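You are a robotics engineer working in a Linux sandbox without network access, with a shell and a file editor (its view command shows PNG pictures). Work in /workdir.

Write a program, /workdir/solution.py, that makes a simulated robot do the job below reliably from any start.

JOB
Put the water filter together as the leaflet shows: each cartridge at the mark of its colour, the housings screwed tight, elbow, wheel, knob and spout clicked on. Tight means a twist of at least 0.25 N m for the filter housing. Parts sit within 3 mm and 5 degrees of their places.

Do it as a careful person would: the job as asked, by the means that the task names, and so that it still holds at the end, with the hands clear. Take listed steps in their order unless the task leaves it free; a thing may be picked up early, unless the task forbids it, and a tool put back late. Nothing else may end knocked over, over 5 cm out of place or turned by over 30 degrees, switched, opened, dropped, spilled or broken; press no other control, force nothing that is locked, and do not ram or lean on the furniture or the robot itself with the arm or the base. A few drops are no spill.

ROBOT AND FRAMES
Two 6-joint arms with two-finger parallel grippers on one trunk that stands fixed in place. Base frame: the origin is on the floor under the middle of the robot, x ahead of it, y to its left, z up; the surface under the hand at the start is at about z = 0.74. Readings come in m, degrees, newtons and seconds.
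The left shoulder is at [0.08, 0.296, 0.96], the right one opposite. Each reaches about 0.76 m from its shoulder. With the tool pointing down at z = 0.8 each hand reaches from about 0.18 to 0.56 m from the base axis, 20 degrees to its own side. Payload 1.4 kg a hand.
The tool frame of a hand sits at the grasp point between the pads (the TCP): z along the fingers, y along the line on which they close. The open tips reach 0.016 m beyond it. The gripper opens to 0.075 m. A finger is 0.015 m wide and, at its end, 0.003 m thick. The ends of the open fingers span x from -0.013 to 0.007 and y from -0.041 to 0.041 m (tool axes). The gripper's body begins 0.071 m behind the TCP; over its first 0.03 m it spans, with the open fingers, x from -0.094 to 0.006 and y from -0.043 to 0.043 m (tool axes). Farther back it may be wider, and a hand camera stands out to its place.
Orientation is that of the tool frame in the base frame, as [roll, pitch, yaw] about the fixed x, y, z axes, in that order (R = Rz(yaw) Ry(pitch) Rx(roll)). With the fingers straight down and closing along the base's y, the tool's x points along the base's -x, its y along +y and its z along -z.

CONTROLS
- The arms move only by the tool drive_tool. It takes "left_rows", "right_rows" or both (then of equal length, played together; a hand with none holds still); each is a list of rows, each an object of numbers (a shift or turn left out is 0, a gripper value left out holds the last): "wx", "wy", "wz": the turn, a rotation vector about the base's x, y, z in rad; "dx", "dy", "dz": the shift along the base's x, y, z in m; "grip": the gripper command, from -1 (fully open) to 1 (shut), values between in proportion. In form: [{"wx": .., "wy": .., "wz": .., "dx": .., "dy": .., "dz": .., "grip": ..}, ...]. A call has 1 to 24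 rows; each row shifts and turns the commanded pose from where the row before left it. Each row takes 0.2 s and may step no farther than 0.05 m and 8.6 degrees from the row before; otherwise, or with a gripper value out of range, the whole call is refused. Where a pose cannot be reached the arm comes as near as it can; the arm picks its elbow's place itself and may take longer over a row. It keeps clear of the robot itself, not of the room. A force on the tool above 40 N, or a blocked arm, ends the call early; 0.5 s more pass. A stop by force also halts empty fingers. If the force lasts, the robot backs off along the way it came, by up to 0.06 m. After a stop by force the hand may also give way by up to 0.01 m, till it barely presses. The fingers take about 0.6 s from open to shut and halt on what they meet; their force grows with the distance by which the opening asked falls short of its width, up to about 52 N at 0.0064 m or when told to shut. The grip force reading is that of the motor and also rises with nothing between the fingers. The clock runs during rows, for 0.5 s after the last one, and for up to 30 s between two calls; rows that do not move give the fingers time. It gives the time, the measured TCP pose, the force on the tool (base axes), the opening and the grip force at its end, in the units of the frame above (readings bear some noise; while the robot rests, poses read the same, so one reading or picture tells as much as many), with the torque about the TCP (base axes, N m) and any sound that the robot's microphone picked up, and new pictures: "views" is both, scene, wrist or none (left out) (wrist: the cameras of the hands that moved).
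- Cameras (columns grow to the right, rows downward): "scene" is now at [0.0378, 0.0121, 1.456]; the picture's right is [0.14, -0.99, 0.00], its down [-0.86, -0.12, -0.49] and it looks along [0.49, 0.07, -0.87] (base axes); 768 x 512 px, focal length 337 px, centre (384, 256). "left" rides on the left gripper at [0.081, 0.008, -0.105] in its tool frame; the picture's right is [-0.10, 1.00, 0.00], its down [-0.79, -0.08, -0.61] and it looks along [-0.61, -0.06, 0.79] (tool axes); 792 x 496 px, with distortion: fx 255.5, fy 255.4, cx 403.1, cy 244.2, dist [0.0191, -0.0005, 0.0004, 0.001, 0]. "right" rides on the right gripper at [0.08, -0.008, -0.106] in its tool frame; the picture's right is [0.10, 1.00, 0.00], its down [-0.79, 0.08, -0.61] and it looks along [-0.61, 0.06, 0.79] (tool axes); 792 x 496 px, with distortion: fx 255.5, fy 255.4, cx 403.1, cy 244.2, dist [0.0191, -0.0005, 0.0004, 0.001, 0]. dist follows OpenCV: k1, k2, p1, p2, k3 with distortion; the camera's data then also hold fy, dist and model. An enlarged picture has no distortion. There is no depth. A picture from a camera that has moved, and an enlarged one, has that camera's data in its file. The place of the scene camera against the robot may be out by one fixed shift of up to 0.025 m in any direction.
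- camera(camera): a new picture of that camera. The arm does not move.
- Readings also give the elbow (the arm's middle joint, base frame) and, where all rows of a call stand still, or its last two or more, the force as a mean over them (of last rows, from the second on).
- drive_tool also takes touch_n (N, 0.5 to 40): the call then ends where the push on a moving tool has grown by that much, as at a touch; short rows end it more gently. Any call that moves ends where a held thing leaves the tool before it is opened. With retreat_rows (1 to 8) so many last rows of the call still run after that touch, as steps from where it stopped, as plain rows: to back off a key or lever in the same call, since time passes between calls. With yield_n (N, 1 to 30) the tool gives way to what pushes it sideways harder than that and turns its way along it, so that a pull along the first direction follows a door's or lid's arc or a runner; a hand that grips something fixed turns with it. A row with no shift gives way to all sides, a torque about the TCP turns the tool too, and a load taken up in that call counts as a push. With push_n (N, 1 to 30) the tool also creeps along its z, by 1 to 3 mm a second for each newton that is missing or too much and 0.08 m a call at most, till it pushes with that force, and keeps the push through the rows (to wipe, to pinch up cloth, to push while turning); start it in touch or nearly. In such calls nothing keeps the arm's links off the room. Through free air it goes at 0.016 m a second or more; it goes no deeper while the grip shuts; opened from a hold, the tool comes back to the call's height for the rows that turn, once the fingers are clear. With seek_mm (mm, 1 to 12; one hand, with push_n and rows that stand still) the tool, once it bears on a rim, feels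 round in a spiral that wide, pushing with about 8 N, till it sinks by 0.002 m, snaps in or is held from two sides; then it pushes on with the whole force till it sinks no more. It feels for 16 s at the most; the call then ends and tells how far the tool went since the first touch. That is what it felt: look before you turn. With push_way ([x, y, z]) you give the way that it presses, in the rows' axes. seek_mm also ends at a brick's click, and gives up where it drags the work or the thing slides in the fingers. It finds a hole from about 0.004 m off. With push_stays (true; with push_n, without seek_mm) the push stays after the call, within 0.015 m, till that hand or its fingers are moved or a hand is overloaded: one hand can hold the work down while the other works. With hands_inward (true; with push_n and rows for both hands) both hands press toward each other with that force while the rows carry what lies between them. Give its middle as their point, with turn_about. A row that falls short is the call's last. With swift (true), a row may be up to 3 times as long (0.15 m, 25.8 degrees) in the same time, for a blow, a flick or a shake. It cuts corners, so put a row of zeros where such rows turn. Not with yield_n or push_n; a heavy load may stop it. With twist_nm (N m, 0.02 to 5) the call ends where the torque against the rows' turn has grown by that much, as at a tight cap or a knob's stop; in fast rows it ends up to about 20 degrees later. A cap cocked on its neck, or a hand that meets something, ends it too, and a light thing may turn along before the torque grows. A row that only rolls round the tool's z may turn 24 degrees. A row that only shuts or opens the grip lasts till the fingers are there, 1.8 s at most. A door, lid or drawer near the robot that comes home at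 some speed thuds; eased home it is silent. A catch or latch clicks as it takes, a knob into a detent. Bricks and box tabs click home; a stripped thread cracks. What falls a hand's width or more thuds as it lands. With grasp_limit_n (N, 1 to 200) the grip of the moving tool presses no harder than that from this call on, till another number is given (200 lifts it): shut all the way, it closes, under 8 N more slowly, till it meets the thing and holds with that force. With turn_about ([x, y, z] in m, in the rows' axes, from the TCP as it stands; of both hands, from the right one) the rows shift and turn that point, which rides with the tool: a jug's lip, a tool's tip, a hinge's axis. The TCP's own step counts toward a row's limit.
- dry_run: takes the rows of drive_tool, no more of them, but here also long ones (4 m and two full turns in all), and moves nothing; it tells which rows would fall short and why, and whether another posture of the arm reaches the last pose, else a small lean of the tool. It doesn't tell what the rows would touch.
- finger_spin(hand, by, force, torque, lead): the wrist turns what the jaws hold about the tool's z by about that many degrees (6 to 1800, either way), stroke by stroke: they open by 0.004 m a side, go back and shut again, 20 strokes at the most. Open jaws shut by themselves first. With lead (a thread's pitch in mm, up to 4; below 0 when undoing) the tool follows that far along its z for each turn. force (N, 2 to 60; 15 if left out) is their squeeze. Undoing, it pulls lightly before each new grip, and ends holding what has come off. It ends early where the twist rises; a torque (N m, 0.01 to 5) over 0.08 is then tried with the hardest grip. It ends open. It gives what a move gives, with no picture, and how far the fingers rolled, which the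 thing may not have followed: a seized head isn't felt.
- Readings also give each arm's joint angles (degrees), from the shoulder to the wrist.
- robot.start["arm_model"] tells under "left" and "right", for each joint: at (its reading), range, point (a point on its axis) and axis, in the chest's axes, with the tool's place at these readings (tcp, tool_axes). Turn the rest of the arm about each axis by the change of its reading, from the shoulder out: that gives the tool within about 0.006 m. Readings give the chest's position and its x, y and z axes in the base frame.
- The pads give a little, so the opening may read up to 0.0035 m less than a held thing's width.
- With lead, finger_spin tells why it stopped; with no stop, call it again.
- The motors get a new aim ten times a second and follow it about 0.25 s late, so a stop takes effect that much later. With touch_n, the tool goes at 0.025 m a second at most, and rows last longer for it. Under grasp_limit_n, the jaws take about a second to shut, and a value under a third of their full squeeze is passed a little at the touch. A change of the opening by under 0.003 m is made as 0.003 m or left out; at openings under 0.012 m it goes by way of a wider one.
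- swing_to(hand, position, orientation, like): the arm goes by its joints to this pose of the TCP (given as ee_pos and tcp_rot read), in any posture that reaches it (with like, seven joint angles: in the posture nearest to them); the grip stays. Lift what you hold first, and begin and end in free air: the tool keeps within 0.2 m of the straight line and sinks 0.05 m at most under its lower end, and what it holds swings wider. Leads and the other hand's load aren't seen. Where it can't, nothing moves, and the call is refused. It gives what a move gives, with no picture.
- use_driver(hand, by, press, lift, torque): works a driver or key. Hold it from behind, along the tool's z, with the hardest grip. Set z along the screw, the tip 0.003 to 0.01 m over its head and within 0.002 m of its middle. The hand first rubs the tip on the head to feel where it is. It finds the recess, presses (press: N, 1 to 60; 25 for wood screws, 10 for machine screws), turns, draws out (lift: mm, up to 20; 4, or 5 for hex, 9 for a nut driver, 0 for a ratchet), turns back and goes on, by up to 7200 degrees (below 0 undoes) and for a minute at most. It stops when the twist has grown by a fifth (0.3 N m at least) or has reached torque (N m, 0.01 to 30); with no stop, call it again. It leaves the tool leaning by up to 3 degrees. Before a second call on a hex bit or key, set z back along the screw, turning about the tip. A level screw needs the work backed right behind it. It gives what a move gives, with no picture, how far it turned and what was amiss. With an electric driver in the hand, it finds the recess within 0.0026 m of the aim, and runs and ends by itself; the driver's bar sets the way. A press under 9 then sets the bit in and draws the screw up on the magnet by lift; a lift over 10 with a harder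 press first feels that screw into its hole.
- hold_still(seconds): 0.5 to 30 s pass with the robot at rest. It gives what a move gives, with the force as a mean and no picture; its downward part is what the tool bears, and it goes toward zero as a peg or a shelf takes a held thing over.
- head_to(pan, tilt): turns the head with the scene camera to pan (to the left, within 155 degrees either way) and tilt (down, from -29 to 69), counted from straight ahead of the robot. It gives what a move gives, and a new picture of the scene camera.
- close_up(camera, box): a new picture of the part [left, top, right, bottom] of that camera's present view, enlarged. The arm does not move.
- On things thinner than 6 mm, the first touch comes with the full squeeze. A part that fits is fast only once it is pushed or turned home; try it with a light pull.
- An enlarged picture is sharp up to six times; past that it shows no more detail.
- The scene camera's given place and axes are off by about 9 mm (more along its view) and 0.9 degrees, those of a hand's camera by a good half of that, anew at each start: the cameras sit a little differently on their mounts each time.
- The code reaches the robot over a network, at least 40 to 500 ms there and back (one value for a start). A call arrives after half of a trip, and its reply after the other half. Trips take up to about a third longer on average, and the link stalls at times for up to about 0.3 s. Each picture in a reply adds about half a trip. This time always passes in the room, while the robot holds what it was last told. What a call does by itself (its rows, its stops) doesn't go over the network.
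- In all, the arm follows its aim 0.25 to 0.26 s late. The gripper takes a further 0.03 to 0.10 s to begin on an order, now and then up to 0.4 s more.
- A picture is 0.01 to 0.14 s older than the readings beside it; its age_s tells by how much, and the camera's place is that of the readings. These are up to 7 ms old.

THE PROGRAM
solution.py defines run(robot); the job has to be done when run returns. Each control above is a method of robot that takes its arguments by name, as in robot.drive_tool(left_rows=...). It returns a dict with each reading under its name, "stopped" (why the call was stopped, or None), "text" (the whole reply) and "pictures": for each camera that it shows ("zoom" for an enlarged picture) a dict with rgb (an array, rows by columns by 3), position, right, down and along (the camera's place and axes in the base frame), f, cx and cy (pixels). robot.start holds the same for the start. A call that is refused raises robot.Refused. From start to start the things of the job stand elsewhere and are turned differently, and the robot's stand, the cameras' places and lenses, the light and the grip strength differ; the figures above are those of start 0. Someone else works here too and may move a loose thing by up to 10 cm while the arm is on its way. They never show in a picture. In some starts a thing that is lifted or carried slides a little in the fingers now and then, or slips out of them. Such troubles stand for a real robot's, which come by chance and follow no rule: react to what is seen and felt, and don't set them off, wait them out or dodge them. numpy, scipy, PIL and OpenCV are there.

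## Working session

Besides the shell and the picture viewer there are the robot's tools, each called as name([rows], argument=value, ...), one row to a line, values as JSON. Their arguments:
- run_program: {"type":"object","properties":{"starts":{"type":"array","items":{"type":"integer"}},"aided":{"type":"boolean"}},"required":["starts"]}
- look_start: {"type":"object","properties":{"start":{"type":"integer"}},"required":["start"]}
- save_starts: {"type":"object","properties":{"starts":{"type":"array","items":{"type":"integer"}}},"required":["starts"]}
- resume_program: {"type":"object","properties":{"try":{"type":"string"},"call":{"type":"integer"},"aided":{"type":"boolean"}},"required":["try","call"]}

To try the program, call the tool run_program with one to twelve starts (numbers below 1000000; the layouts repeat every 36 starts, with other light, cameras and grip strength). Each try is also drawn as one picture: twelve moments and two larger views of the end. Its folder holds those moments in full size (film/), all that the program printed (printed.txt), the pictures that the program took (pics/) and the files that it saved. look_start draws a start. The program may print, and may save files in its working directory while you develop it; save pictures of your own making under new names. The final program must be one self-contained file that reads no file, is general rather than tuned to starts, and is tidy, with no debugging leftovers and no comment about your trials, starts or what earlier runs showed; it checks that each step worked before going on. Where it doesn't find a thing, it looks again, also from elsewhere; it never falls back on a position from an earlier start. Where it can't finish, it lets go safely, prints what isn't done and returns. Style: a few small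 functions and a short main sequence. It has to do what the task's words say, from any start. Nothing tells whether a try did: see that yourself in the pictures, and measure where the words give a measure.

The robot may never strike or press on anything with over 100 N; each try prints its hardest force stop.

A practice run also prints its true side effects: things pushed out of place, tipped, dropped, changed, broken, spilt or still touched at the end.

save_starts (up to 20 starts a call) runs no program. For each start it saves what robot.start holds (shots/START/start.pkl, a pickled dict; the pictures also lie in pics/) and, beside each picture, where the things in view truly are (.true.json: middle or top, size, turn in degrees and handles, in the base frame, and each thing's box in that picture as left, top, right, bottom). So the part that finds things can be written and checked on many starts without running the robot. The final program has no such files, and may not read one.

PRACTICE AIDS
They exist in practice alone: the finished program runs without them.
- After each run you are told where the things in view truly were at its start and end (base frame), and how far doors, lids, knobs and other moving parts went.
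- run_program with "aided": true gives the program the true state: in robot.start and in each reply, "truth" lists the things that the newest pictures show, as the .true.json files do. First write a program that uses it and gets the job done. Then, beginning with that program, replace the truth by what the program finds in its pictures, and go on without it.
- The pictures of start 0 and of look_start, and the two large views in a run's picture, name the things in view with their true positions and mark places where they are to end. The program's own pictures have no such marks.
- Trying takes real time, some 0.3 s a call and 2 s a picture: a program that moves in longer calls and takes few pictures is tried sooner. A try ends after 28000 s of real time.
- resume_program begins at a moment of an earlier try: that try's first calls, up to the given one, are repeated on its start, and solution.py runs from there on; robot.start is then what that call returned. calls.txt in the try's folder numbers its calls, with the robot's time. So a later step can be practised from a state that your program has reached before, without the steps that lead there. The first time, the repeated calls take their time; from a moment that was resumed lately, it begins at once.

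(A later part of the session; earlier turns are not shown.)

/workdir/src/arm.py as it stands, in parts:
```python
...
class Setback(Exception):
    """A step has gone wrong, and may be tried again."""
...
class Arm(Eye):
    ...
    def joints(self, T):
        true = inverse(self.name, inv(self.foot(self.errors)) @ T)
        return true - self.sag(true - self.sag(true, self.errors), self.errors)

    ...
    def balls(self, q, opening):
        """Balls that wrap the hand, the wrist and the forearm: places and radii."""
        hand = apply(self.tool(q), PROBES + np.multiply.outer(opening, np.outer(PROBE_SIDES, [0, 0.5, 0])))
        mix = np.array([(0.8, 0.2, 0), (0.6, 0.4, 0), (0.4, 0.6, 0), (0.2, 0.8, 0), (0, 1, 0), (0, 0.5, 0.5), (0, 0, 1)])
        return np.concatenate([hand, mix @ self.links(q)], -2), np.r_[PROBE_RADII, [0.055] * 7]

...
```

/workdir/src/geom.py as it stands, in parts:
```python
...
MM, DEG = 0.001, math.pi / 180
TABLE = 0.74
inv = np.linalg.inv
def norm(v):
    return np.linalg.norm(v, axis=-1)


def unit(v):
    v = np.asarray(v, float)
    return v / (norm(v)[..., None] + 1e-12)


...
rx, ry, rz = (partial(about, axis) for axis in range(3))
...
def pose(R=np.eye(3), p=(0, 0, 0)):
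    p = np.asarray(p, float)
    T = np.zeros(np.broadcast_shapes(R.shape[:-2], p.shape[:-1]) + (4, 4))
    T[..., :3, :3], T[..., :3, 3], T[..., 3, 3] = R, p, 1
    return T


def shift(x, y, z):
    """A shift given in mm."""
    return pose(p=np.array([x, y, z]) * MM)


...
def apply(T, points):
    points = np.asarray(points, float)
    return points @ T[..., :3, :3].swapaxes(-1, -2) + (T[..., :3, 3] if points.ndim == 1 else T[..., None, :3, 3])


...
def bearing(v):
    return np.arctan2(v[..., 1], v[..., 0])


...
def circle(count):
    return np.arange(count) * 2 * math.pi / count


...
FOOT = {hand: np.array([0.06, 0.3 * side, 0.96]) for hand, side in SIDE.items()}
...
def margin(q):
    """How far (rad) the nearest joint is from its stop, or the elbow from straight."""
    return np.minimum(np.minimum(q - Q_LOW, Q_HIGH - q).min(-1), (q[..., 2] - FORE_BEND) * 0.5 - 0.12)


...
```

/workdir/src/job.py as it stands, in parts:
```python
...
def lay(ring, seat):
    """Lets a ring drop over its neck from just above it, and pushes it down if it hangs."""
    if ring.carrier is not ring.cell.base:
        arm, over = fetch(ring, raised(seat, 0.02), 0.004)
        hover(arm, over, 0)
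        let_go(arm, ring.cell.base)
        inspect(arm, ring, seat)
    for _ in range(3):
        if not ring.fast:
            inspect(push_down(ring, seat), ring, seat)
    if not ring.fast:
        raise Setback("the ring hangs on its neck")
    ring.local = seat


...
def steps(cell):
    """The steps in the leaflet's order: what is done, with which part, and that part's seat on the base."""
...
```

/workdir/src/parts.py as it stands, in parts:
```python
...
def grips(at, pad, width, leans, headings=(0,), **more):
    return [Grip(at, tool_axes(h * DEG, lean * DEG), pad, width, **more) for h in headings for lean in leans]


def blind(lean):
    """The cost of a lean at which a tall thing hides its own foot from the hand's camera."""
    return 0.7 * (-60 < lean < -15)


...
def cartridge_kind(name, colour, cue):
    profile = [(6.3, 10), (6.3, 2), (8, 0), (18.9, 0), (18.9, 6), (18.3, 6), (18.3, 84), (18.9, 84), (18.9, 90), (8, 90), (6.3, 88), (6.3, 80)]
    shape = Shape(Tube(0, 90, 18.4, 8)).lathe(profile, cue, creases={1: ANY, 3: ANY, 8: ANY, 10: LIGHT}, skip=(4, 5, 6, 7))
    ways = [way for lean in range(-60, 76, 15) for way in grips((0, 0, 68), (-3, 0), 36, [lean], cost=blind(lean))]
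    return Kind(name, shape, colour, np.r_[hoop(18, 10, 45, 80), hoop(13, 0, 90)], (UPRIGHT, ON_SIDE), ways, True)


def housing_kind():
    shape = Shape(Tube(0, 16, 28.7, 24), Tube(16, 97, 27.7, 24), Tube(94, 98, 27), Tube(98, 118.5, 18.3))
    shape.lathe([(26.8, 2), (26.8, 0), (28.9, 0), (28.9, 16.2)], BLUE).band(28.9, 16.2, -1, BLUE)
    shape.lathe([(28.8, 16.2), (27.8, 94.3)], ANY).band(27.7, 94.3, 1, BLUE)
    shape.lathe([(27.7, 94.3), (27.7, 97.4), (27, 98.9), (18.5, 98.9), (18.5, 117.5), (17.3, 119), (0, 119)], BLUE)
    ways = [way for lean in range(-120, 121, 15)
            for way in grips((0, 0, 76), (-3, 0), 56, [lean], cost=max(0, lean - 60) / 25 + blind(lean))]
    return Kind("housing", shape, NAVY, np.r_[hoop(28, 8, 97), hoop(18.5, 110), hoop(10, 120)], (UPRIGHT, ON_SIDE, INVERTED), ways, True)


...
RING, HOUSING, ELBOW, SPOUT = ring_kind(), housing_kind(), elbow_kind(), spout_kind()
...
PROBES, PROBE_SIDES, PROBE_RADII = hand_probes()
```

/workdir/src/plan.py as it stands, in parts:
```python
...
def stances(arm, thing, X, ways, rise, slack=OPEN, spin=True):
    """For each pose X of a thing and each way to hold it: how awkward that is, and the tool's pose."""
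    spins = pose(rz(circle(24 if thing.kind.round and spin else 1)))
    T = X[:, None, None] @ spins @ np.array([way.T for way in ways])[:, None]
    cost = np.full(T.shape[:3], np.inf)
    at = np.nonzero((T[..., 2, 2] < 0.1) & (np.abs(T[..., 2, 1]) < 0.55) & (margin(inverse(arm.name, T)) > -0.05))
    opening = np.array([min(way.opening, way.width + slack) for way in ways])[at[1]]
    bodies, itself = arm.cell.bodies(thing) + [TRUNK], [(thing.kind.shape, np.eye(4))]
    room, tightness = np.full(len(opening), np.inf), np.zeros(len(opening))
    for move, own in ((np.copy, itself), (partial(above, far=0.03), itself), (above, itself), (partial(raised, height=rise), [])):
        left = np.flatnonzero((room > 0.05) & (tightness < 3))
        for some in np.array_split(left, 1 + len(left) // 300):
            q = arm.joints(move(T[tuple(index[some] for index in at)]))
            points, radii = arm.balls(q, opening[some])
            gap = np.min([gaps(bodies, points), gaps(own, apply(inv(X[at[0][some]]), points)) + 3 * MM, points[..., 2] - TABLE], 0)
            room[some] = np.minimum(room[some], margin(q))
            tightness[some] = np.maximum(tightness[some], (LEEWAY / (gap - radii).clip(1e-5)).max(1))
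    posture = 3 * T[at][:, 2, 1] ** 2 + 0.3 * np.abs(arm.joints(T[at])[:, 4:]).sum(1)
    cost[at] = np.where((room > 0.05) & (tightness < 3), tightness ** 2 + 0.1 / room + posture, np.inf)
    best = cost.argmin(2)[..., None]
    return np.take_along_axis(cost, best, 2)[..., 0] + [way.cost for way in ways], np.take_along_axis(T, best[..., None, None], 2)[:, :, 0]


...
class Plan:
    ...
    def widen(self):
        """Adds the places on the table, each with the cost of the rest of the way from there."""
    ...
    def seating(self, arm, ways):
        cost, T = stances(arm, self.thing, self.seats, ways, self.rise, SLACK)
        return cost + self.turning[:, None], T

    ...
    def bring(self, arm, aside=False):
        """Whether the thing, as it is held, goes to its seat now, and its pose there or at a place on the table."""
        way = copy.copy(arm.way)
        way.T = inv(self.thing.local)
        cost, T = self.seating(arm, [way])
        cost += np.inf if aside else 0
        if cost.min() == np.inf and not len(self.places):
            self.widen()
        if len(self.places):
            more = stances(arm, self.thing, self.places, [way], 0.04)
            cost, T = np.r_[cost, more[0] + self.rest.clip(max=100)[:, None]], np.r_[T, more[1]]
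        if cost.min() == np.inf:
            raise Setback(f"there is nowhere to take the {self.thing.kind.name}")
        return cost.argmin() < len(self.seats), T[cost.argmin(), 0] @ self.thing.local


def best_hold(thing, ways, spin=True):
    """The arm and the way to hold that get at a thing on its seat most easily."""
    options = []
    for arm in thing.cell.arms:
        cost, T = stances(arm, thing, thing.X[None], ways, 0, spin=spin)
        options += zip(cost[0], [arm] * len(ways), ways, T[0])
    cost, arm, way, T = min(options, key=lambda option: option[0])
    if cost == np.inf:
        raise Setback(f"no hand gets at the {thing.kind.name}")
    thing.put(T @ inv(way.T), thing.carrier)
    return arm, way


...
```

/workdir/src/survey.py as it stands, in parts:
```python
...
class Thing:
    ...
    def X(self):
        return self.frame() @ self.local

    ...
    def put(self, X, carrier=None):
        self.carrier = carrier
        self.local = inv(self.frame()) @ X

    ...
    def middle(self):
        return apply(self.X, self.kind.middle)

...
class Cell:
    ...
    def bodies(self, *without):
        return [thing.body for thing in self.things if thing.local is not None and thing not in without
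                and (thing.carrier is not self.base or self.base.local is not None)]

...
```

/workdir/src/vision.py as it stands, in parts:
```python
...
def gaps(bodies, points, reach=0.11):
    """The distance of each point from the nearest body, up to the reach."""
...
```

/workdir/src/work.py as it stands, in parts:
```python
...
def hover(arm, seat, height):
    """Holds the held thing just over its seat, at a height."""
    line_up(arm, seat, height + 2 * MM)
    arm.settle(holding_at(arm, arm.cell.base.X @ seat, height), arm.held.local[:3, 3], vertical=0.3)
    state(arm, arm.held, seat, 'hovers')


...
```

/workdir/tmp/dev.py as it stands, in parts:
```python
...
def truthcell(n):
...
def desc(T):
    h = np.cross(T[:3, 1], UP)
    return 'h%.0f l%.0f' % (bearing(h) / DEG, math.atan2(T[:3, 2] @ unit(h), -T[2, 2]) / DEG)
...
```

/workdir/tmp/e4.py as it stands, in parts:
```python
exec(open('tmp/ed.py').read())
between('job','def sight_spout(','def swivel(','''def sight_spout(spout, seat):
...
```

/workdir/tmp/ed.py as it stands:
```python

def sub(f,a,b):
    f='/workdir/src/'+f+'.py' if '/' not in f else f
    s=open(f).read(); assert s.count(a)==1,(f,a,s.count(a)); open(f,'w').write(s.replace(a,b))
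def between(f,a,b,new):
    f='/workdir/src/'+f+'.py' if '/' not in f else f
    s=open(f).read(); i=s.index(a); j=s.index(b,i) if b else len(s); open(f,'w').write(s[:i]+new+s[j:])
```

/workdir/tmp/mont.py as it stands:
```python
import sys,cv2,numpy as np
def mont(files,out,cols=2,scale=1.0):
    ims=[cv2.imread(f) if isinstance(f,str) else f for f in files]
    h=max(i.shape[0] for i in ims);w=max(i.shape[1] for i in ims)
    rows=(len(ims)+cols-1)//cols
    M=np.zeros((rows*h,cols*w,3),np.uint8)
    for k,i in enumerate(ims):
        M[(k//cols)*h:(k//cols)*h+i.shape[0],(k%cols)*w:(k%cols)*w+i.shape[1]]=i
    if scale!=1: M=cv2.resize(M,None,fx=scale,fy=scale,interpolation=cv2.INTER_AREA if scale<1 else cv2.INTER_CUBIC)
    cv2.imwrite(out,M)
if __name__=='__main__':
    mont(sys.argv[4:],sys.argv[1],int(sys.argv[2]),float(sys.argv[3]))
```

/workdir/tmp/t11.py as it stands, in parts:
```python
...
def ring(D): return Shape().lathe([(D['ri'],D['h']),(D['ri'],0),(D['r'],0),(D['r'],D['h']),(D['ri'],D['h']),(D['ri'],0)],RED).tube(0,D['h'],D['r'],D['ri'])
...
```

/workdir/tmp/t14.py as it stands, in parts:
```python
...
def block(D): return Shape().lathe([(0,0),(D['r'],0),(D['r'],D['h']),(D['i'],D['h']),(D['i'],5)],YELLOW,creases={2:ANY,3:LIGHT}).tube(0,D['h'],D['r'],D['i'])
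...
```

```bash
cd /workdir && cat src/vision.py
```

```text
# ---------------------------------------------------------------- shapes

# An edge's cue is the mix of log colours that is higher on the thing's side of it; ANY takes every contrast.
ANY, LIGHT, DARK, RED, GREEN, BLUE, YELLOW = range(7)
CUES = np.array([[0, 0, 0], [0.6, 0.3, 0.1], [-0.33, -0.34, -0.33], [1, -1, 0], [-0.6, 1.2, -0.6],
                 [-1, 0, 0.7], [1, 0, -1]], np.float32)


class Tube:
    """A solid or hollow cylinder along the z of its frame, sized in mm."""

    def __init__(self, z0, z1, outer, inner=0.0, at=np.eye(4)):
        self.back, (self.z0, self.z1, self.outer, self.inner) = inv(at), np.array([z0, z1, outer, inner]) * MM
        heights = np.linspace(self.z0, self.z1, 2 + int((z1 - z0) / 20))
        rim = rz(circle(12 if outer > 5 else 4))[..., 0] * self.outer
        self.corners = apply(at, np.vstack([rim + z * UP for z in heights]))

    def hides(self, points, eye):
        p = apply(self.back, points)
        d = apply(self.back, eye) - p
        dz = np.where(np.abs(d[:, 2]) < 1e-9, 1e-9, d[:, 2])
        t = np.sort([(self.z0 + 0.3 * MM - p[:, 2]) / dz, (self.z1 - 0.3 * MM - p[:, 2]) / dz], axis=0).clip(0, 1)
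        a, b, c = (d[:, :2] ** 2).sum(1) + 1e-12, (p[:, :2] * d[:, :2]).sum(1), (p[:, :2] ** 2).sum(1)

        def within(r):
            root = np.sqrt(np.maximum(b * b - a * (c - r * r), 0))
            return np.maximum(np.minimum((root - b) / a, t[1]) - np.maximum((-root - b) / a, t[0]), 0)

        hollow = within(self.inner + 0.3 * MM) if self.inner else 0
        return within(self.outer - 0.3 * MM) - hollow > 1e-5

    def distance(self, points):
        p = apply(self.back, points)
        r = np.hypot(p[:, 0], p[:, 1])
        a = np.maximum(r - self.outer, (self.inner or -1) - r)
        b = np.maximum(self.z0 - p[:, 2], p[:, 2] - self.z1)
        return np.hypot(np.maximum(a, 0), np.maximum(b, 0)) + np.minimum(np.maximum(a, b), 0)


class Block:
    """The convex hull of some points given in mm."""

    def __init__(self, corners):
        self.corners = np.array(corners, float) * MM
        self.planes = np.unique(ConvexHull(self.corners).equations.round(6), axis=0)

    def hides(self, points, eye):
        start = points @ self.planes[:, :3].T + self.planes[:, 3]
        rate = self.planes[:, :3] @ eye + self.planes[:, 3] - start
        t = -start / np.where(np.abs(rate) < 1e-12, 1e-12, rate)
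        return np.where(rate < 0, t, 0).max(1) + 1e-4 < np.where(rate >= 0, t, 1).min(1).clip(max=1)

    def distance(self, points):
        return (points @ self.planes[:, :3].T + self.planes[:, 3]).max(1)


def lattice(xs, ys, zs):
    return np.stack(np.meshgrid(xs, ys, zs), -1).reshape(-1, 3)


def box(xs, ys, zs):
    return Block(lattice(xs, ys, zs))


class Shape:
    """The edges that a thing shows, and the solids that hide other edges or stand in a hand's way."""

    def __init__(self, *solids):
        self.rims, self.walls, self.lines, self.solids = [], [], [], list(solids)

    def lathe(self, profile, cue, at=np.eye(4), creases=(), skip=()):
        """A turned surface. Its profile (radius, height in mm) runs upwards on the outside."""
        p = np.array(profile, float) * MM
        normals = unit(np.diff(p, axis=0)[:, ::-1] * [1, -1])
        for i, n in enumerate(normals):
            if n[0] > 0.5 and norm(p[i + 1] - p[i]) > 2.5 * MM:
                self.walls.append((at, p[i], p[i + 1], n, cue))
            if i and i not in skip:
                self.rims.append((at, p[i], normals[i - 1], n, cue, dict(creases).get(i)))
        return self

    def band(self, radius, height, side, cue):
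        """A change of colour round a cylinder; the cue's colour lies above it (side 1) or below (-1)."""
        self.rims.append((np.eye(4), np.array([radius, height]) * MM, np.array([1, side * 1e-3]), np.array([1.0, 0]), None, cue))
        return self

    def line(self, a, b, out, cue, faces=None, rounding=0.0):
        """A straight edge; with two face normals it shows only as an outline."""
        self.lines.append((np.array(a) * MM, np.array(b) * MM, unit(out), cue, faces, rounding * MM))
        return self

    def frame(self, middle, half, inset, cue, side=None, rounding=0.0):
        """The sides of a level rectangle; with side 1 or -1 they are the top or bottom edges of a slab."""
        for out in rz(circle(4))[..., 0]:
            way = np.cross(UP, out)
            at, way = middle + out * (np.abs(out[:2]) @ half), way * (np.abs(way[:2]) @ half - inset)
            self.line(at - way, at + way, out + UP * (side or 0), cue, side and (out, UP * side), rounding)
        return self

    def corners(self):
        return np.vstack([solid.corners for solid in self.solids])

    def edges(self, eye, pitch):
        """Points about `pitch` (rad) apart on the edges seen from the eye: place, tangent, outward, cue."""
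        found = [np.zeros((0, 10))]

        def add(at, p, tangent, out, cue):
            rows = np.empty((len(p), 10))
            rows[:, :3], rows[:, 9] = apply(at, p), cue
            rows[:, 3:6], rows[:, 6:9] = tangent @ at[:3, :3].T, out @ at[:3, :3].T
            found.append(rows)

        def spread(a, b, e):
            n = int(min(60, max(2, norm(unit(a - e) - unit(b - e)) / pitch)))
            return a + (b - a) * ((np.arange(n) + 0.7) / (n + 0.4))[:, None]

        for at, (r, z), n0, n1, cue, crease in self.rims:
            e = apply(inv(at), eye)
            radial = rz(circle(int(min(90, max(10, 5.5 * r / norm(e - z * UP) / pitch)))))[..., 0]
            p, tangent = radial * r + z * UP, radial[:, [1, 0, 2]] * [-1, 1, 0]
            sight = unit(e - p)
            f0, f1 = [(sight * radial).sum(1) * n[0] + sight[:, 2] * n[1] for n in (n0, n1)]
            if cue is not None and n0[0] * n1[1] - n0[1] * n1[0] > 0:
                k = f0 * f1 < 0
                add(at, p[k], tangent[k], radial[k] * (n0 + n1)[0] + UP * (n0 + n1)[1], cue)
            if crease is not None:
                k = np.minimum(f0, f1) > 0.1
                add(at, p[k], tangent[k], radial[k] * (n1 - n0)[0] + UP * (n1 - n0)[1], crease)
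        for at, (r0, z0), (r1, z1), n, cue in self.walls:
            e = apply(inv(at), eye)
            c = (n[0] * r0 - n[1] * (e[2] - z0)) / (n[0] * math.hypot(e[0], e[1]) + 1e-9)
            for t in (bearing(e) + math.acos(c), bearing(e) - math.acos(c)) if abs(c) < 1 else ():
                radial = np.array([math.cos(t), math.sin(t), 0])
                a, b = radial * r0 + z0 * UP, radial * r1 + z1 * UP
                add(at, spread(a, b, e), unit(b - a), radial, cue)
        for a, b, out, cue, faces, rounding in self.lines:
            if faces is None or (faces[0] @ (eye - a)) * (faces[1] @ (eye - a)) < 0:
                n = unit(np.cross(b - a, eye - a)) if rounding else out
                add(np.eye(4), spread(a, b, eye) + n * np.sign(n @ out) * rounding, unit(b - a), out, cue)
        return np.vstack(found)


def hidden(bodies, points, eye):
    """Which points the bodies, a shape and its pose each, hide from the eye."""
    mask = np.zeros(len(points), bool)
    for shape, T in bodies:
        back = inv(T)
        p, e = apply(back, points), apply(back, eye)
        for solid in shape.solids:
            mask |= solid.hides(p, e)
    return mask


def gaps(bodies, points, reach=0.11):
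    """The distance of each point from the nearest body, up to the reach."""
    flat = points.reshape(-1, 3)
    gap = np.full(len(flat), reach)
    for shape, T in bodies:
        corners = apply(T, shape.corners())
        near = np.flatnonzero(((flat > corners.min(0) - reach) & (flat < corners.max(0) + reach)).all(1))
        if len(near):
            p = apply(inv(T), flat[near])
            gap[near] = np.min([gap[near]] + [solid.distance(p) for solid in shape.solids], 0)
    return gap.reshape(points.shape[:-1])


# ---------------------------------------------------------------- fitting shapes to pictures


def camera_pose(picture):
    R = np.array([picture["right"], picture["down"], picture["along"]]).T
    return pose(Rotation.from_matrix(R).as_matrix(), picture["position"])


class Lens:
    """A camera at a pose."""

    def __init__(self, picture, T):
        self.T, self.eye = T, T[:3, 3]
        self.f = np.array([picture["f"], picture.get("fy", picture["f"])])
        self.centre = np.array([picture["cx"], picture["cy"]]) - 0.5
        self.dist = picture.get("dist", [0] * 4)[:4]
        self.size = np.array(picture["rgb"].shape[1::-1])

    def pixels(self, points):
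        p = (np.asarray(points) - self.eye) @ self.T[:3, :3]
        x, y = np.moveaxis(p[..., :2] / np.maximum(p[..., 2:], 1e-4), -1, 0).clip(-3, 3)
        k1, k2, p1, p2 = self.dist
        r = x * x + y * y
        k = 1 + k1 * r + k2 * r * r
        return np.stack([x * k + 2 * p1 * x * y + p2 * (r + 2 * x * x),
                         y * k + p1 * (r + 2 * y * y) + 2 * p2 * x * y], -1) * self.f + self.centre

    def shows(self, points, border=4):
        uv = self.pixels(points)
        return ((uv > border) & (uv < self.size - 1 - border)).all(-1)


class View(Lens):
    """A picture, and the bodies that hid things when it was taken."""

    def __init__(self, picture, T, screens=()):
        super().__init__(picture, T)
        self.picture, self.rgb, self.screens = picture, picture["rgb"], list(screens)
        self.log = np.log(cv2.GaussianBlur(self.rgb.astype(np.float32), (0, 0), 0.9) + 12)

    def behind(self, bodies):
        view = copy.copy(self)
        view.screens = self.screens + bodies
        return view


def sample(image, uv):
    uv = np.asarray(uv, np.float32)
    return cv2.remap(image, uv[..., 0], uv[..., 1], cv2.INTER_LINEAR, borderMode=cv2.BORDER_REPLICATE)


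class Trace:
    """The visible edge points of a shape in a view, and how they move when the shape does."""

    def __init__(self, view, shape, X, pivot, gap=6):
        e = shape.edges(apply(inv(X), view.eye), gap / view.f[0])
        p = apply(X, e[:, :3])
        keep = view.shows(p)
        keep[keep] = ~hidden([(shape, X)] + view.screens, p[keep], view.eye)
        e, p = e[keep], p[keep]
        self.view, self.points, self.cue, self.uv = view, p, e[:, 9].astype(int), view.pixels(p)
        slope = np.stack([view.pixels(p + d) - self.uv for d in np.eye(3) * 1e-5], -1) / 1e-5
        along, out = [np.einsum("nij,nj->ni", slope, e[:, k:k + 3] @ X[:3, :3].T) for k in (3, 6)]
        normal = unit(along[:, ::-1] * [1, -1])
        self.normal = normal * np.where((normal * out).sum(1) < 0, -1, 1)[:, None]
        self.motion = np.concatenate([slope, np.cross((p - pivot)[:, None], slope)], -1)
        self.J = np.einsum("ni,nij->nj", self.normal, self.motion)

    def match(self, reach):
        """For each point the offset (px) of the best edge along its normal, and how clear that edge is."""
        n = len(self.uv)
        if n == 0:
            return np.zeros(0), np.zeros(0)
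        s = np.arange(-math.ceil(reach) - 2, math.ceil(reach) + 2.1, 0.5)
        line = self.uv[:, None] + self.normal[:, None] * s[:, None]
        aside = self.normal[:, None, ::-1] * [1, -1]
        colours = sum(sample(self.view.log, line + aside * k) for k in (-1.5, 0, 1.5)) / 3
        step, s = colours[:, :-4] - colours[:, 4:], s[2:-2]
        strength = np.where(self.cue[:, None] == ANY, norm(step) * 0.6, np.einsum("nsc,nc->ns", step, CUES[self.cue]))
        a, b, c = strength[:, :-2], strength[:, 1:-1], strength[:, 2:]
        clear = np.where((b >= a) & (b > c), np.maximum(b, 0) ** 2 / (b * b + 0.06 ** 2), 0)
        rank = clear * np.maximum(b, 0) ** 0.3 * np.exp(-(s[1:-1] / reach) ** 2)
        best = np.arange(n), rank.argmax(1)
        a, b, c = a[best], b[best], c[best]
        return s[1:-1][best[1]] + (0.25 * (a - c) / np.minimum(a - 2 * b + c, -1e-9)).clip(-0.5, 0.5), clear[best]


def edge_maps(view, kinds, low, high, scale):
    """For each (cue, direction in eighths of a turn) how clear such an edge is at each place of a shrunk crop."""
    crop = cv2.resize(view.log[low[1]:high[1], low[0]:high[0]], None, fx=scale, fy=scale, interpolation=cv2.INTER_AREA)
    gx, gy = [cv2.Sobel(crop, cv2.CV_32F, *d, scale=0.25) for d in ((1, 0), (0, 1))]
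    maps = []
    for cue, k in kinds:
        c, s = math.cos(k * math.pi / 4), math.sin(k * math.pi / 4)
        if cue == ANY:
            across, along = [norm(g) * np.float32(0.6) for g in (gx * c + gy * s, gy * c - gx * s)]
        else:
            x, y = gx @ CUES[cue], gy @ CUES[cue]
            across, along = x * c + y * s, np.abs(y * c - x * s)
        g = np.maximum(across - along * 0.8, 0) ** 2
        maps.append(g / (g + 0.06 ** 2))
    return maps


def search(trace, spread):
    """The step, within about three times the spread, that lays the trace best on edges, and how well it does."""
    rng = np.random.default_rng(0)
    pick = rng.permutation(len(trace.uv))[:220]
    uv, motion = trace.uv[pick], trace.motion[pick] @ spread
    sway = np.median(np.sqrt((motion ** 2).sum((1, 2))))
    scale = min(1.0, max(7 / sway, 70 / np.ptp(uv, axis=0).max().clip(1)))
    low = np.maximum(uv.min(0) - 3 * sway - 8, 0).astype(int)
    high = np.minimum(uv.max(0) + 3 * sway + 8, trace.view.size).astype(int)
    way = np.round(bearing(-trace.normal[pick]) * 4 / math.pi).astype(int) % 8
    kinds, which = np.unique(np.c_[trace.cue[pick], way], axis=0, return_inverse=True)
    maps = edge_maps(trace.view, kinds, low, high, scale)
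    uv, motion = (uv - low + 0.5) * scale, (motion * scale).reshape(-1, 6)
    tries, noise = rng.normal(size=(2500, 6)) * 1.2, 0.45
    for width in (7, 5, 3, 3, 1):
        disc = cv2.getStructuringElement(cv2.MORPH_ELLIPSE, (width, width))
        soft = np.array([cv2.GaussianBlur(cv2.dilate(m, disc), (0, 0), 0.3 * width + 0.5) for m in maps])
        at = (uv + (tries @ motion.T).reshape(len(tries), -1, 2)).astype(np.int32)
        score = soft[which.ravel(), at[..., 1].clip(0, soft.shape[1] - 1), at[..., 0].clip(0, soft.shape[2] - 1)].mean(1)
        best = tries[np.argsort(0.004 * (tries ** 2).sum(1) - score)[:40]]
        tries = np.vstack([best, best.repeat(30, 0) + rng.normal(size=(1200, 6)) * noise])
        noise *= 0.55
    return spread @ best[0], score.max()


def doubt(shifts, turns, axes=np.eye(3)):
    """A spread of poses: so many mm along, and degrees about, the given axes."""
    return np.kron(np.eye(2), axes) * np.r_[np.broadcast_to(shifts, 3) * MM, np.broadcast_to(turns, 3) * DEG]


class Fit:
    """The pose X of a shape that lays its edges on those in the views, near the guess within the spread.

    Its share is the part of the edge points that found an edge in the first view.
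    """

    def __init__(self, shape, guess, views, pivot, spread, rough=True):
        self.X, self.pivot, self.share, self.count = guess, pivot, 0.0, 0
        self.covariance = spread @ spread.T
        prior = np.diag([0.0] * 6 + [1 / (0.1 * MM) ** 2])
        prior[:6, :6] = inv(self.covariance)
        X, step = guess, np.zeros(7)
        for reach in (8, 5, 3, 2, 2):
            traces = [Trace(view, shape, X, pivot) for view in views]
            if len(traces[0].uv) < 12:
                return
            if reach == 8 and rough:
                X = nudged(X, search(traces[0], spread)[0], pivot)
                continue
            offset, clear = np.concatenate([t.match(reach) for t in traces], axis=1)
            # The seventh unknown is by how much all edges lie further out than drawn.
            J = np.vstack([np.c_[t.J, t.view.f[0] / norm(t.points - t.view.eye)] for t in traces])
            away, step[:6] = np.r_[step_between(guess, X, pivot), 0], 0
            for tolerance in (0.6 * reach, 0.4 * reach, 0.3 * reach):
                weight = 0.3 * clear / (1 + ((offset - J @ step) / tolerance) ** 2) ** 2
                covariance = inv(J.T @ (J * weight[:, None]) + prior)
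                step = covariance @ (J.T @ (weight * offset) - prior @ away)
            X = nudged(X, step[:6], pivot)
        self.X, self.covariance, self.count = X, covariance[:6, :6], len(traces[0].uv)
        met = (np.abs(offset - J @ step) < np.hypot(1.3, 0.35 * MM * J[:, 6])) & (clear > 0.3)
        self.share = float(met[:self.count].mean())
```

```bash
cd /workdir && pkill -f tmp/t18.py; cat > tmp/t80.py <<'EOF'
exec(open('/workdir/tmp/dev.py').read())
# how much farther from the foot each part could lie and still be picked up
for n in (map(int,sys.argv[1:]) if len(sys.argv)>1 else range(36)):
    cell=truthcell(n);out=[]
    for th in cell.things:
        if not th.kind.grips or th.local is None: continue
        ds=np.arange(0,0.051,0.005);ok=np.zeros(len(ds),bool)
        keep=[cell.block.local] 
        if th.kind is SPOUT: blk=cell.block.local
        for arm in cell.arms:
            away=unit((th.middle-FOOT[arm.name])*[1,1,0])
            for i,d in list(enumerate(ds))[::-1]:
                if ok[i]: break
                arm.errors[10:13]=-away*d
                c=stances(arm,th,th.X[None],th.kind.grips,0.05)[0]
                if np.isfinite(c).any(): ok[:i+1]=True;break
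            arm.errors[10:13]=0
        if not ok.all(): out.append('%s %s'%(th.kind.name,'%.0f'%(ds[ok].max()*1000) if ok.any() else 'NONE'))
    print(n,out,flush=True)
EOF
time python tmp/t80.py
```

```text
0 ['white cartridge 35']
1 []
2 []
3 []
4 []
5 []
6 ['white cartridge 5', 'elbow NONE']
7 []
8 []
9 []
10 []
11 ['black cartridge 20']
12 ['elbow NONE']
13 ['housing NONE']
14 ['housing NONE', 'white cartridge NONE']
15 []
16 []
17 ['housing NONE']
18 ['black cartridge NONE']
19 []
20 []
21 []
22 []
23 []
24 []
25 []
26 ['spout 45']
27 []
28 []
29 []
30 []
31 []
32 []
33 []
34 []
35 []
real	0m47.277s
user	1m8.424s
sys	0m0.389s
```

```bash
cd /workdir && cat > tmp/t80.py <<'EOF'
exec(open('/workdir/tmp/dev.py').read())
# how much farther from the foot each part could lie and still be picked up
for n in (map(int,sys.argv[1:]) if len(sys.argv)>1 else range(36)):
    cell=truthcell(n);out=[]
    if cell.base.X[1,0]>0: cell.cartridges=cell.cartridges
    for step,th,seat in steps(cell):
        if th.local is None: continue
        ds=np.arange(-0.03,0.051,0.005);ok=np.zeros(len(ds),bool);best=None
        for arm in cell.arms:
            away=unit((th.middle-FOOT[arm.name])*[1,1,0])
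            for i,d in list(enumerate(ds))[::-1]:
                if ok[i]: break
                arm.errors[10:13]=-away*d
                c,T=stances(arm,th,th.X[None],th.kind.grips,0.05)
                if np.isfinite(c).any(): ok[:i+1]=True;j=c[0].argmin();best=(desc(T[0,j]),'roll %.0f'%(np.arcsin(T[0,j,2,1])/DEG),th.kind.grips[j].at[2]*1000,round(c[0,j],1));break
            arm.errors[10:13]=0
        if not ok.all(): out.append('%s %s %s'%(th.kind.name,'%.0f'%(ds[ok].max()*1000) if ok.any() else 'NONE',best))
        th.put(cell.base.X@seat,cell.base)
    if out: print(n,out,flush=True)
EOF
time python tmp/t80.py
```

```text
6 ["white cartridge 5 ('h-37 l60', 'roll 0', np.float64(68.0), np.float64(1.4))"]
11 ["black cartridge 20 ('h8 l60', 'roll 0', np.float64(68.0), np.float64(2.9))"]
14 ['white cartridge NONE None', 'housing NONE None']
17 ['housing NONE None']
18 ["black cartridge -10 ('h20 l60', 'roll 0', np.float64(68.0), np.float64(1.3))"]
real	0m47.901s
user	1m8.736s
sys	0m0.288s
```

```bash
cd /workdir && python tmp/mont.py tmp/m.png 2 1.0 shots/14/pics/000_scene.png shots/17/pics/000_scene.png && cat > tmp/t81.py <<'EOF'
exec(open('/workdir/tmp/dev.py').read())
for n in (14,17):
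    cell=truthcell(n)
    for th in cell.housings+cell.cartridges:
        if th.local is None: continue
        for arm in cell.arms:
            v=(th.middle-FOOT[arm.name])
            if norm(v[:2])<0.8: print(n,th.kind.name,arm.name,th.middle,'dist %.0f bearing %.0f'%(norm(v[:2])*1000,bearing(v)/DEG),'axis',th.X[:3,2],'%.0f'%(bearing(th.X[:3,2])/DEG))
EOF
python tmp/t81.py
```

```text
14 housing left [ 0.49 -0.25  0.77] dist 701 bearing -52 axis [-0.77  0.64  0.  ] 140
14 housing right [ 0.49 -0.25  0.77] dist 434 bearing 6 axis [-0.77  0.64  0.  ] 140
14 housing left [ 0.36 -0.39  0.77] dist 754 bearing -67 axis [ 0.48 -0.87  0.  ] -61
14 housing right [ 0.36 -0.39  0.77] dist 312 bearing -17 axis [ 0.48 -0.87  0.  ] -61
14 housing right [ 0.65 -0.46  0.77] dist 612 bearing -15 axis [0.19 0.98 0.  ] 79
14 white cartridge left [0.79 0.17 0.79] dist 738 bearing -10 axis [0. 0. 1.] 0
14 black cartridge left [0.65 0.34 0.79] dist 590 bearing 4 axis [0. 0. 1.] 0
14 green cartridge left [0.36 0.37 0.79] dist 312 bearing 14 axis [0. 0. 1.] 0
14 green cartridge right [0.36 0.37 0.79] dist 738 bearing 66 axis [0. 0. 1.] 0
17 housing left [ 0.47 -0.29  0.77] dist 719 bearing -56 axis [-0.17  0.98  0.  ] 100
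17 housing right [ 0.47 -0.29  0.77] dist 406 bearing 1 axis [-0.17  0.98  0.  ] 100
17 housing right [ 0.4  -0.44  0.77] dist 367 bearing -23 axis [ 0.39 -0.92  0.  ] -67
17 housing right [ 0.67 -0.47  0.77] dist 634 bearing -16 axis [0.67 0.74 0.  ] 48
17 white cartridge left [0.63 0.27 0.79] dist 575 bearing -3 axis [0. 0. 1.] 0
17 black cartridge left [0.71 0.32 0.79] dist 652 bearing 2 axis [0. 0. 1.] 0
17 green cartridge left [0.42 0.32 0.79] dist 356 bearing 3 axis [0. 0. 1.] 0
17 green cartridge right [0.42 0.32 0.79] dist 711 bearing 60 axis [0. 0. 1.] 0
```

View /workdir/tmp/m.png

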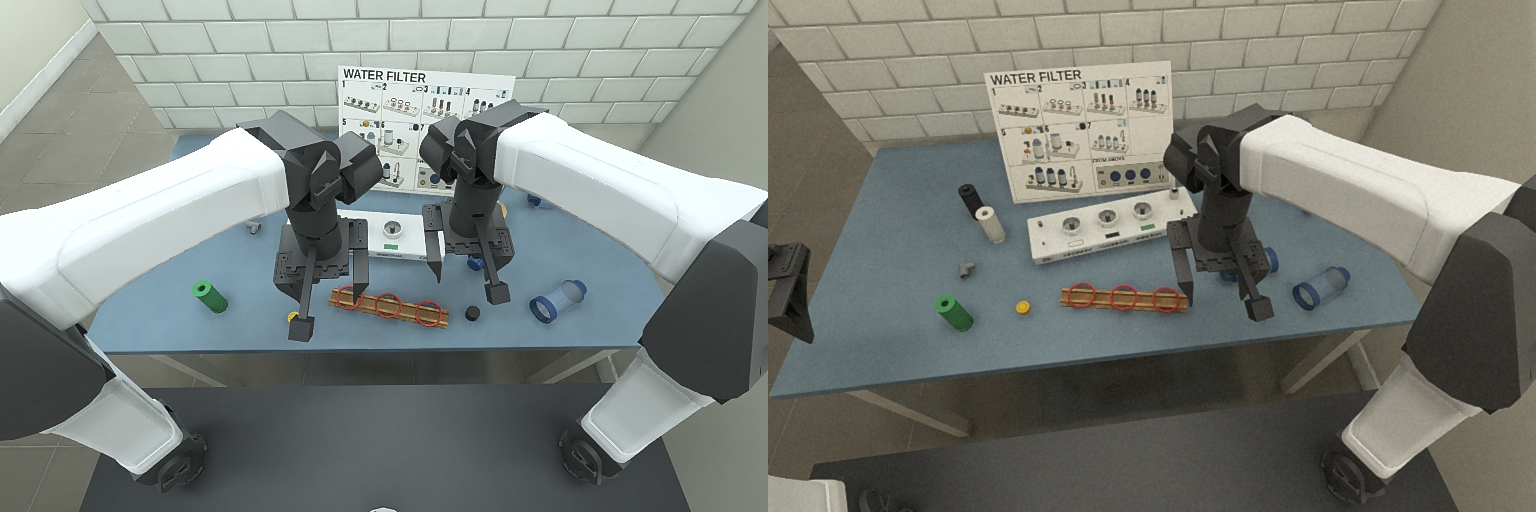

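```bash
cd /workdir && cat > tmp/t82.py <<'EOF'
exec(open('/workdir/tmp/dev.py').read())
src=open('/workdir/src/plan.py').read().replace('< 0.55)','< 0.72)').replace('circle(24 if','circle(48 if')
exec(src)
for n in (14,17):
    cell=truthcell(n);th=max(cell.housings,key=lambda t:t.middle[0]);arm=cell.arms[1]
    away=unit((th.middle-FOOT[arm.name])*[1,1,0])
    for z,pad,w,play in ((76,(-3,0),56,18),(76,(0,10),56,18),(76,(0,10),56,12),(76,(2,12),56,12),(45,(2,12),56,12),(108,(0,10),37,14),(108,(2,12),37,14)):
        ways=grips((0,0,z),pad,w,range(-60,61,15),play=play);res=[]
        for d in np.arange(-0.06,0.061,0.01):
            arm.errors[10:13]=-away*d
            c,T=stances(arm,th,th.X[None],ways,0.05)
            if np.isfinite(c).any(): j=c[0].argmin();res.append('%.0f:l%d r%.0f c%.1f'%(d*1000,range(-60,61,15)[j],np.arcsin(T[0,j,2,1])/DEG,c[0,j]))
        print(n,z,pad,play,res[-5:])
EOF
python tmp/t82.py
```

```text
14 76 (-3, 0) 18 []
14 76 (0, 10) 18 []
14 76 (0, 10) 12 []
14 76 (2, 12) 12 []
14 45 (2, 12) 12 []
14 108 (0, 10) 14 []
14 108 (2, 12) 14 []
17 76 (-3, 0) 18 []
17 76 (0, 10) 18 []
17 76 (0, 10) 12 []
17 76 (2, 12) 12 []
17 45 (2, 12) 12 []
17 108 (0, 10) 14 []
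17 108 (2, 12) 14 []
```

```bash
cd /workdir && cat > tmp/t83.py <<'EOF'
exec(open('/workdir/tmp/dev.py').read())
for n in (14,17):
    cell=truthcell(n);th=max(cell.housings,key=lambda t:t.middle[0]);arm=cell.arms[1]
    print(n,th.middle,[ (t.kind.name,t.middle) for t in cell.things if t.local is not None and norm(t.middle-th.middle)<0.25])
    for z,pad,w,play in ((76,(0,10),56,12),(108,(0,10),37,14)):
      for lean in (-45,-30,-15,0,15,30,45):
        way=grips((0,0,z),pad,w,[lean],play=play)[0]
        for s in circle(48):
            T=th.X@pose(rz(s))@way.T
            if T[2,2]<0 and abs(T[2,1])<0.8:
                ms=[margin(arm.joints(f(T))) for f in (np.copy,above,partial(raised,height=0.05))]
                if ms[0]>0:
                    pts,r=arm.balls(arm.joints(T),way.opening)
                    print(z,lean,desc(T),'roll %.0f'%(np.arcsin(T[2,1])/DEG),np.array(ms),'table %.1f'%((pts[:,2]-TABLE-r).min()/MM),'bodies %.1f'%((gaps(cell.bodies(th),pts)-r).min()/MM),arm.joints(T)/DEG)
EOF
python tmp/t83.py
```

```text
14 [ 0.65 -0.46  0.77] [('spout block', array([ 0.61, -0.28,  0.76])), ('housing', array([ 0.65, -0.46,  0.77])), ('spout', array([ 0.61, -0.33,  0.83]))]
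76 -45 h-101 l59 roll 52 [0.35 0.25 0.35] table -5.9 bodies -6.5 [ -2.69  61.77  84.47 -12.7  -51.33  98.09]
76 -45 h-101 l55 roll 45 [0.33 0.23 0.33] table -3.6 bodies -15.7 [ -2.91  62.32  76.74   2.59 -50.39  98.97]
76 -45 h-101 l52 roll 38 [0.32 0.22 0.32] table -0.7 bodies -28.9 [ -3.15  64.93  66.15  18.46 -49.4   99.58]
76 -45 h-101 l49 roll 30 [0.21 0.19 0.18] table 2.7 bodies -48.4 [ -3.4   70.37  51.13  35.74 -48.39  99.93]
76 -30 h-101 l71 roll 52 [ 0.14 -0.1   0.14] table -5.7 bodies -33.2 [  0.97  71.04  66.2    8.36 -68.35 110.01]
76 -30 h-101 l68 roll 45 [ 0.11 -0.11  0.11] table -5.2 bodies -43.7 [  0.73  73.64  55.9   24.76 -66.9  111.49]
76 -30 h-101 l65 roll 38 [ 0.1  -0.11  0.1 ] table -5.6 bodies -54.3 [  0.46  79.49  40.08  42.77 -65.4  112.25]
76 45 h79 l-59 roll -52 [0.2  0.3  0.23] table -27.9 bodies -41.1 [  2.96  81.49  50.04   7.49 -55.24 -75.08]
76 45 h79 l-55 roll -45 [0.09 0.18 0.12] table -24.9 bodies -39.8 [  2.76  85.36  37.86  24.37 -53.68 -73.51]
108 -45 h-101 l59 roll 52 [0.27 0.16 0.27] table 0.8 bodies -9.2 [  0.95  62.82  81.19  -7.08 -53.9  102.35]
108 -45 h-101 l55 roll 45 [0.25 0.14 0.25] table 2.4 bodies -22.5 [  0.64  63.83  72.77   8.63 -52.51 103.56]
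108 -45 h-101 l52 roll 38 [0.24 0.13 0.24] table 4.5 bodies -37.3 [  0.3   67.07  61.18  24.94 -51.06 104.32]
108 -45 h-101 l49 roll 30 [0.14 0.1  0.11] table 7.0 bodies -49.2 [ -0.05  73.77  43.82  43.25 -49.59 104.7 ]
108 45 h79 l-59 roll -52 [0.11 0.21 0.15] table -21.2 bodies -13.5 [  6.13  85.58  40.51  16.62 -57.24 -70.65]
17 [ 0.67 -0.47  0.77] [('spout block', array([ 0.66, -0.3 ,  0.76])), ('housing', array([ 0.67, -0.47,  0.77])), ('spout', array([ 0.68, -0.34,  0.83]))]
```

```bash
cd /workdir && sed -i 's/range(-60,61,15)/range(-135,136,15)/g; s/np.arange(-0.06,0.061,0.01)/np.arange(-0.03,0.081,0.01)/' tmp/t82.py && python tmp/t82.py
```

```text
14 76 (-3, 0) 18 []
14 76 (0, 10) 18 ['-20:l120 r-22 c2.2', '-10:l120 r-22 c2.6', '0:l120 r-30 c4.1', '10:l120 r-30 c4.2', '20:l120 r-30 c4.5']
14 76 (0, 10) 12 ['-20:l120 r-30 c2.4', '-10:l120 r-30 c2.4', '0:l120 r-30 c2.4', '10:l120 r-30 c2.5', '20:l120 r-30 c2.9']
14 76 (2, 12) 12 ['10:l120 r-30 c2.4', '20:l120 r-30 c2.7', '30:l120 r-38 c3.9', '40:l120 r-38 c4.0', '50:l120 r-38 c4.2']
14 45 (2, 12) 12 ['20:l105 r-30 c2.7', '30:l105 r-38 c3.1', '40:l105 r-38 c3.1', '50:l105 r-38 c3.3', '60:l105 r-38 c3.6']
14 108 (0, 10) 14 ['30:l135 r-38 c6.5', '40:l135 r-38 c7.6', '50:l-105 r45 c11.1', '60:l-105 r45 c11.2', '70:l-105 r45 c11.7']
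14 108 (2, 12) 14 ['30:l135 r-38 c6.2', '40:l135 r-38 c7.0', '50:l-105 r45 c8.0', '60:l-105 r45 c8.1', '70:l-105 r45 c8.6']
17 76 (-3, 0) 18 ['-30:l-120 r23 c3.7', '-20:l-120 r23 c3.8', '-10:l-120 r23 c3.8', '0:l-120 r23 c3.8', '10:l-120 r23 c4.2']
17 76 (0, 10) 18 ['0:l135 r-22 c1.6', '10:l135 r-22 c1.8', '20:l135 r-22 c2.4', '30:l-120 r30 c3.7', '40:l-120 r30 c4.5']
17 76 (0, 10) 12 ['10:l135 r-22 c1.7', '20:l135 r-22 c2.3', '30:l135 r-30 c2.5', '40:l135 r-30 c2.8', '50:l-105 r38 c3.6']
17 76 (2, 12) 12 ['30:l135 r-30 c2.0', '40:l135 r-30 c2.2', '50:l-105 r38 c3.2', '60:l-105 r38 c4.3', '70:l135 r-38 c5.3']
17 45 (2, 12) 12 ['40:l135 r-30 c2.0', '50:l135 r-30 c2.2', '60:l-105 r38 c2.8', '70:l-105 r38 c3.5', '80:l135 r-38 c5.1']
17 108 (0, 10) 14 ['30:l135 r-38 c5.9', '40:l135 r-45 c6.0', '50:l135 r-45 c6.1', '60:l135 r-45 c6.2', '70:l135 r-45 c6.7']
17 108 (2, 12) 14 ['30:l135 r-30 c5.0', '40:l135 r-45 c5.2', '50:l135 r-45 c5.3', '60:l135 r-45 c5.4', '70:l135 r-45 c5.8']
```

```bash
cd /workdir && cat > tmp/e5.py <<'EOF'
exec(open('tmp/ed.py').read())
sub('parts','''    ways = [way for lean in range(-60, 76, 15) for way in grips((0, 0, 68), (-3, 0), 36, [lean], cost=blind(lean))]
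''','''    ways = [way for lean in range(-60, 76, 15) for way in grips((0, 0, 68), (-3, 0), 36, [lean], cost=blind(lean))]
    ways += grips((0, 0, 78), (1, 10), 36, (65, 70, 74), cost=1.5)
''')
sub('parts','''cost=max(0, lean - 60) / 25 + blind(lean))]
''','''cost=max(0, lean - 60) / 25 + blind(lean))]
    ways += grips((0, 0, 55), (2, 11.5), 56, (-135, -120, -105, -90, 90, 105, 120, 135), cost=4, play=12)
''')
sub('plan','(np.abs(T[..., 2, 1]) < 0.55)','(np.abs(T[..., 2, 1]) < 0.72)')
between('plan','''        way = copy.copy(arm.way)
        way.T = inv(self.thing.local)''','''

def best_hold''','''        way = copy.copy(arm.way)
        for spare in (0, 6, 15):  # Where it sits too deep in the fingers, their tips may touch down first.
            way.T = inv(self.thing.local) @ shift(0, 0, -spare)
            cost, T = self.seating(arm, [way])
            cost += np.inf if aside else 0
            if cost.min() == np.inf and not len(self.places):
                self.widen()
            if len(self.places):
                more = stances(arm, self.thing, self.places, [way], 0.04)
                cost, T = np.r_[cost, more[0] + self.rest.clip(max=100)[:, None]], np.r_[T, more[1]]
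            if cost.min() < np.inf:
                return cost.argmin() < len(self.seats), T[cost.argmin(), 0] @ inv(way.T)
        raise Setback(f"there is nowhere to take the {self.thing.kind.name}")
''')
sub('job','''        hover(arm, over, 0)
''','''        fingertips = -apply(inv(ring.local), PROBES)[:, 2].min()
        hover(arm, over, max(0, fingertips - 3 * MM))
''')
EOF
python tmp/e5.py && python tmp/t80.py 6 11 13 14 17 18 26 && python - <<'EOF'
exec(open('/workdir/tmp/dev.py').read())
for w in RING.grips[:12]: print('%.1f'%(-apply(w.T,PROBES)[:,2].min()/MM),end=' ')
EOF
ONLY=housi,white,black,green python tmp/t18.py 14 17 18 6
```

```text
6 ["white cartridge 45 ('h-37 l74', 'roll 0', np.float64(78.0), np.float64(4.2))"]
14 ['white cartridge NONE None', "housing 20 ('h79 l34', 'roll -30', np.float64(55.0), np.float64(6.9))"]
18 ["black cartridge 35 ('h20 l74', 'roll 0', np.float64(78.0), np.float64(4.6))"]
2.0 2.6 3.0 3.3 3.4 3.4 -0.8 -0.3 0.2 0.6 1.0 1.2 14 [0.55 0.04] -96 green: l h47 l45>h-36 l45 0s | black: l h3 l60>h-21 l60 0s | white: FAIL the white cartridg 6s | housi: r h-40 l15>h90 l15 l h-90 l-31>h-21 l60 S l h39 l50 -120 9s | housi: r h-61 l-31>h39 l60 S l h24 l50 -107 0s | housi: r h79 l34>h-90 l30 r h-90 l-30>h24 l60 S r h84 l50 -107 10s
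17 [ 0.63 -0.01] -81 green: l h-27 l60>h-36 l60 0s | black: l h-27 l60>h-21 l60 0s | white: l h1 l60>h-21 l60 0s | housi: r h100 l-30>h39 l60 S l h24 l50 -93 0s | housi: r h-67 l-15>h24 l75 S r h54 l50 -53 0s | housi: r h48 l34>h90 l30 r h90 l-30>h24 l60 S r h54 l50 -67 12s
18 [0.57 0.11] -101 green: l h18 l60>h-26 l60 0s | black: l h20 l65>h-26 l65 0s | white: l h-1 l60>h-11 l60 0s | housi: r h58 l15>h90 l15 l h-90 l-30>h-11 l60 S l h49 l50 -120 9s | housi: r h-83 l-30>h34 l60 S l h34 l50 -107 0s | housi: r h-3 l30>h90 l30 l h-90 l-30>h-11 l60 S l h19 l50 -93 11s
6 [0.57 0.01] 85 white: l h-37 l60>h-35 l60 0s | black: l h-11 l60>h-35 l60 0s | green: l h4 l45>h-20 l45 0s | housi: r h11 l60>h40 l60 S l h25 l50 -93 0s | housi: r h-62 l-16>h10 l75 S r h70 l50 -80 0s | housi: r h-76 l30>h-95 l-60 S r h85 l50 -120 0s
peak MB 190
```

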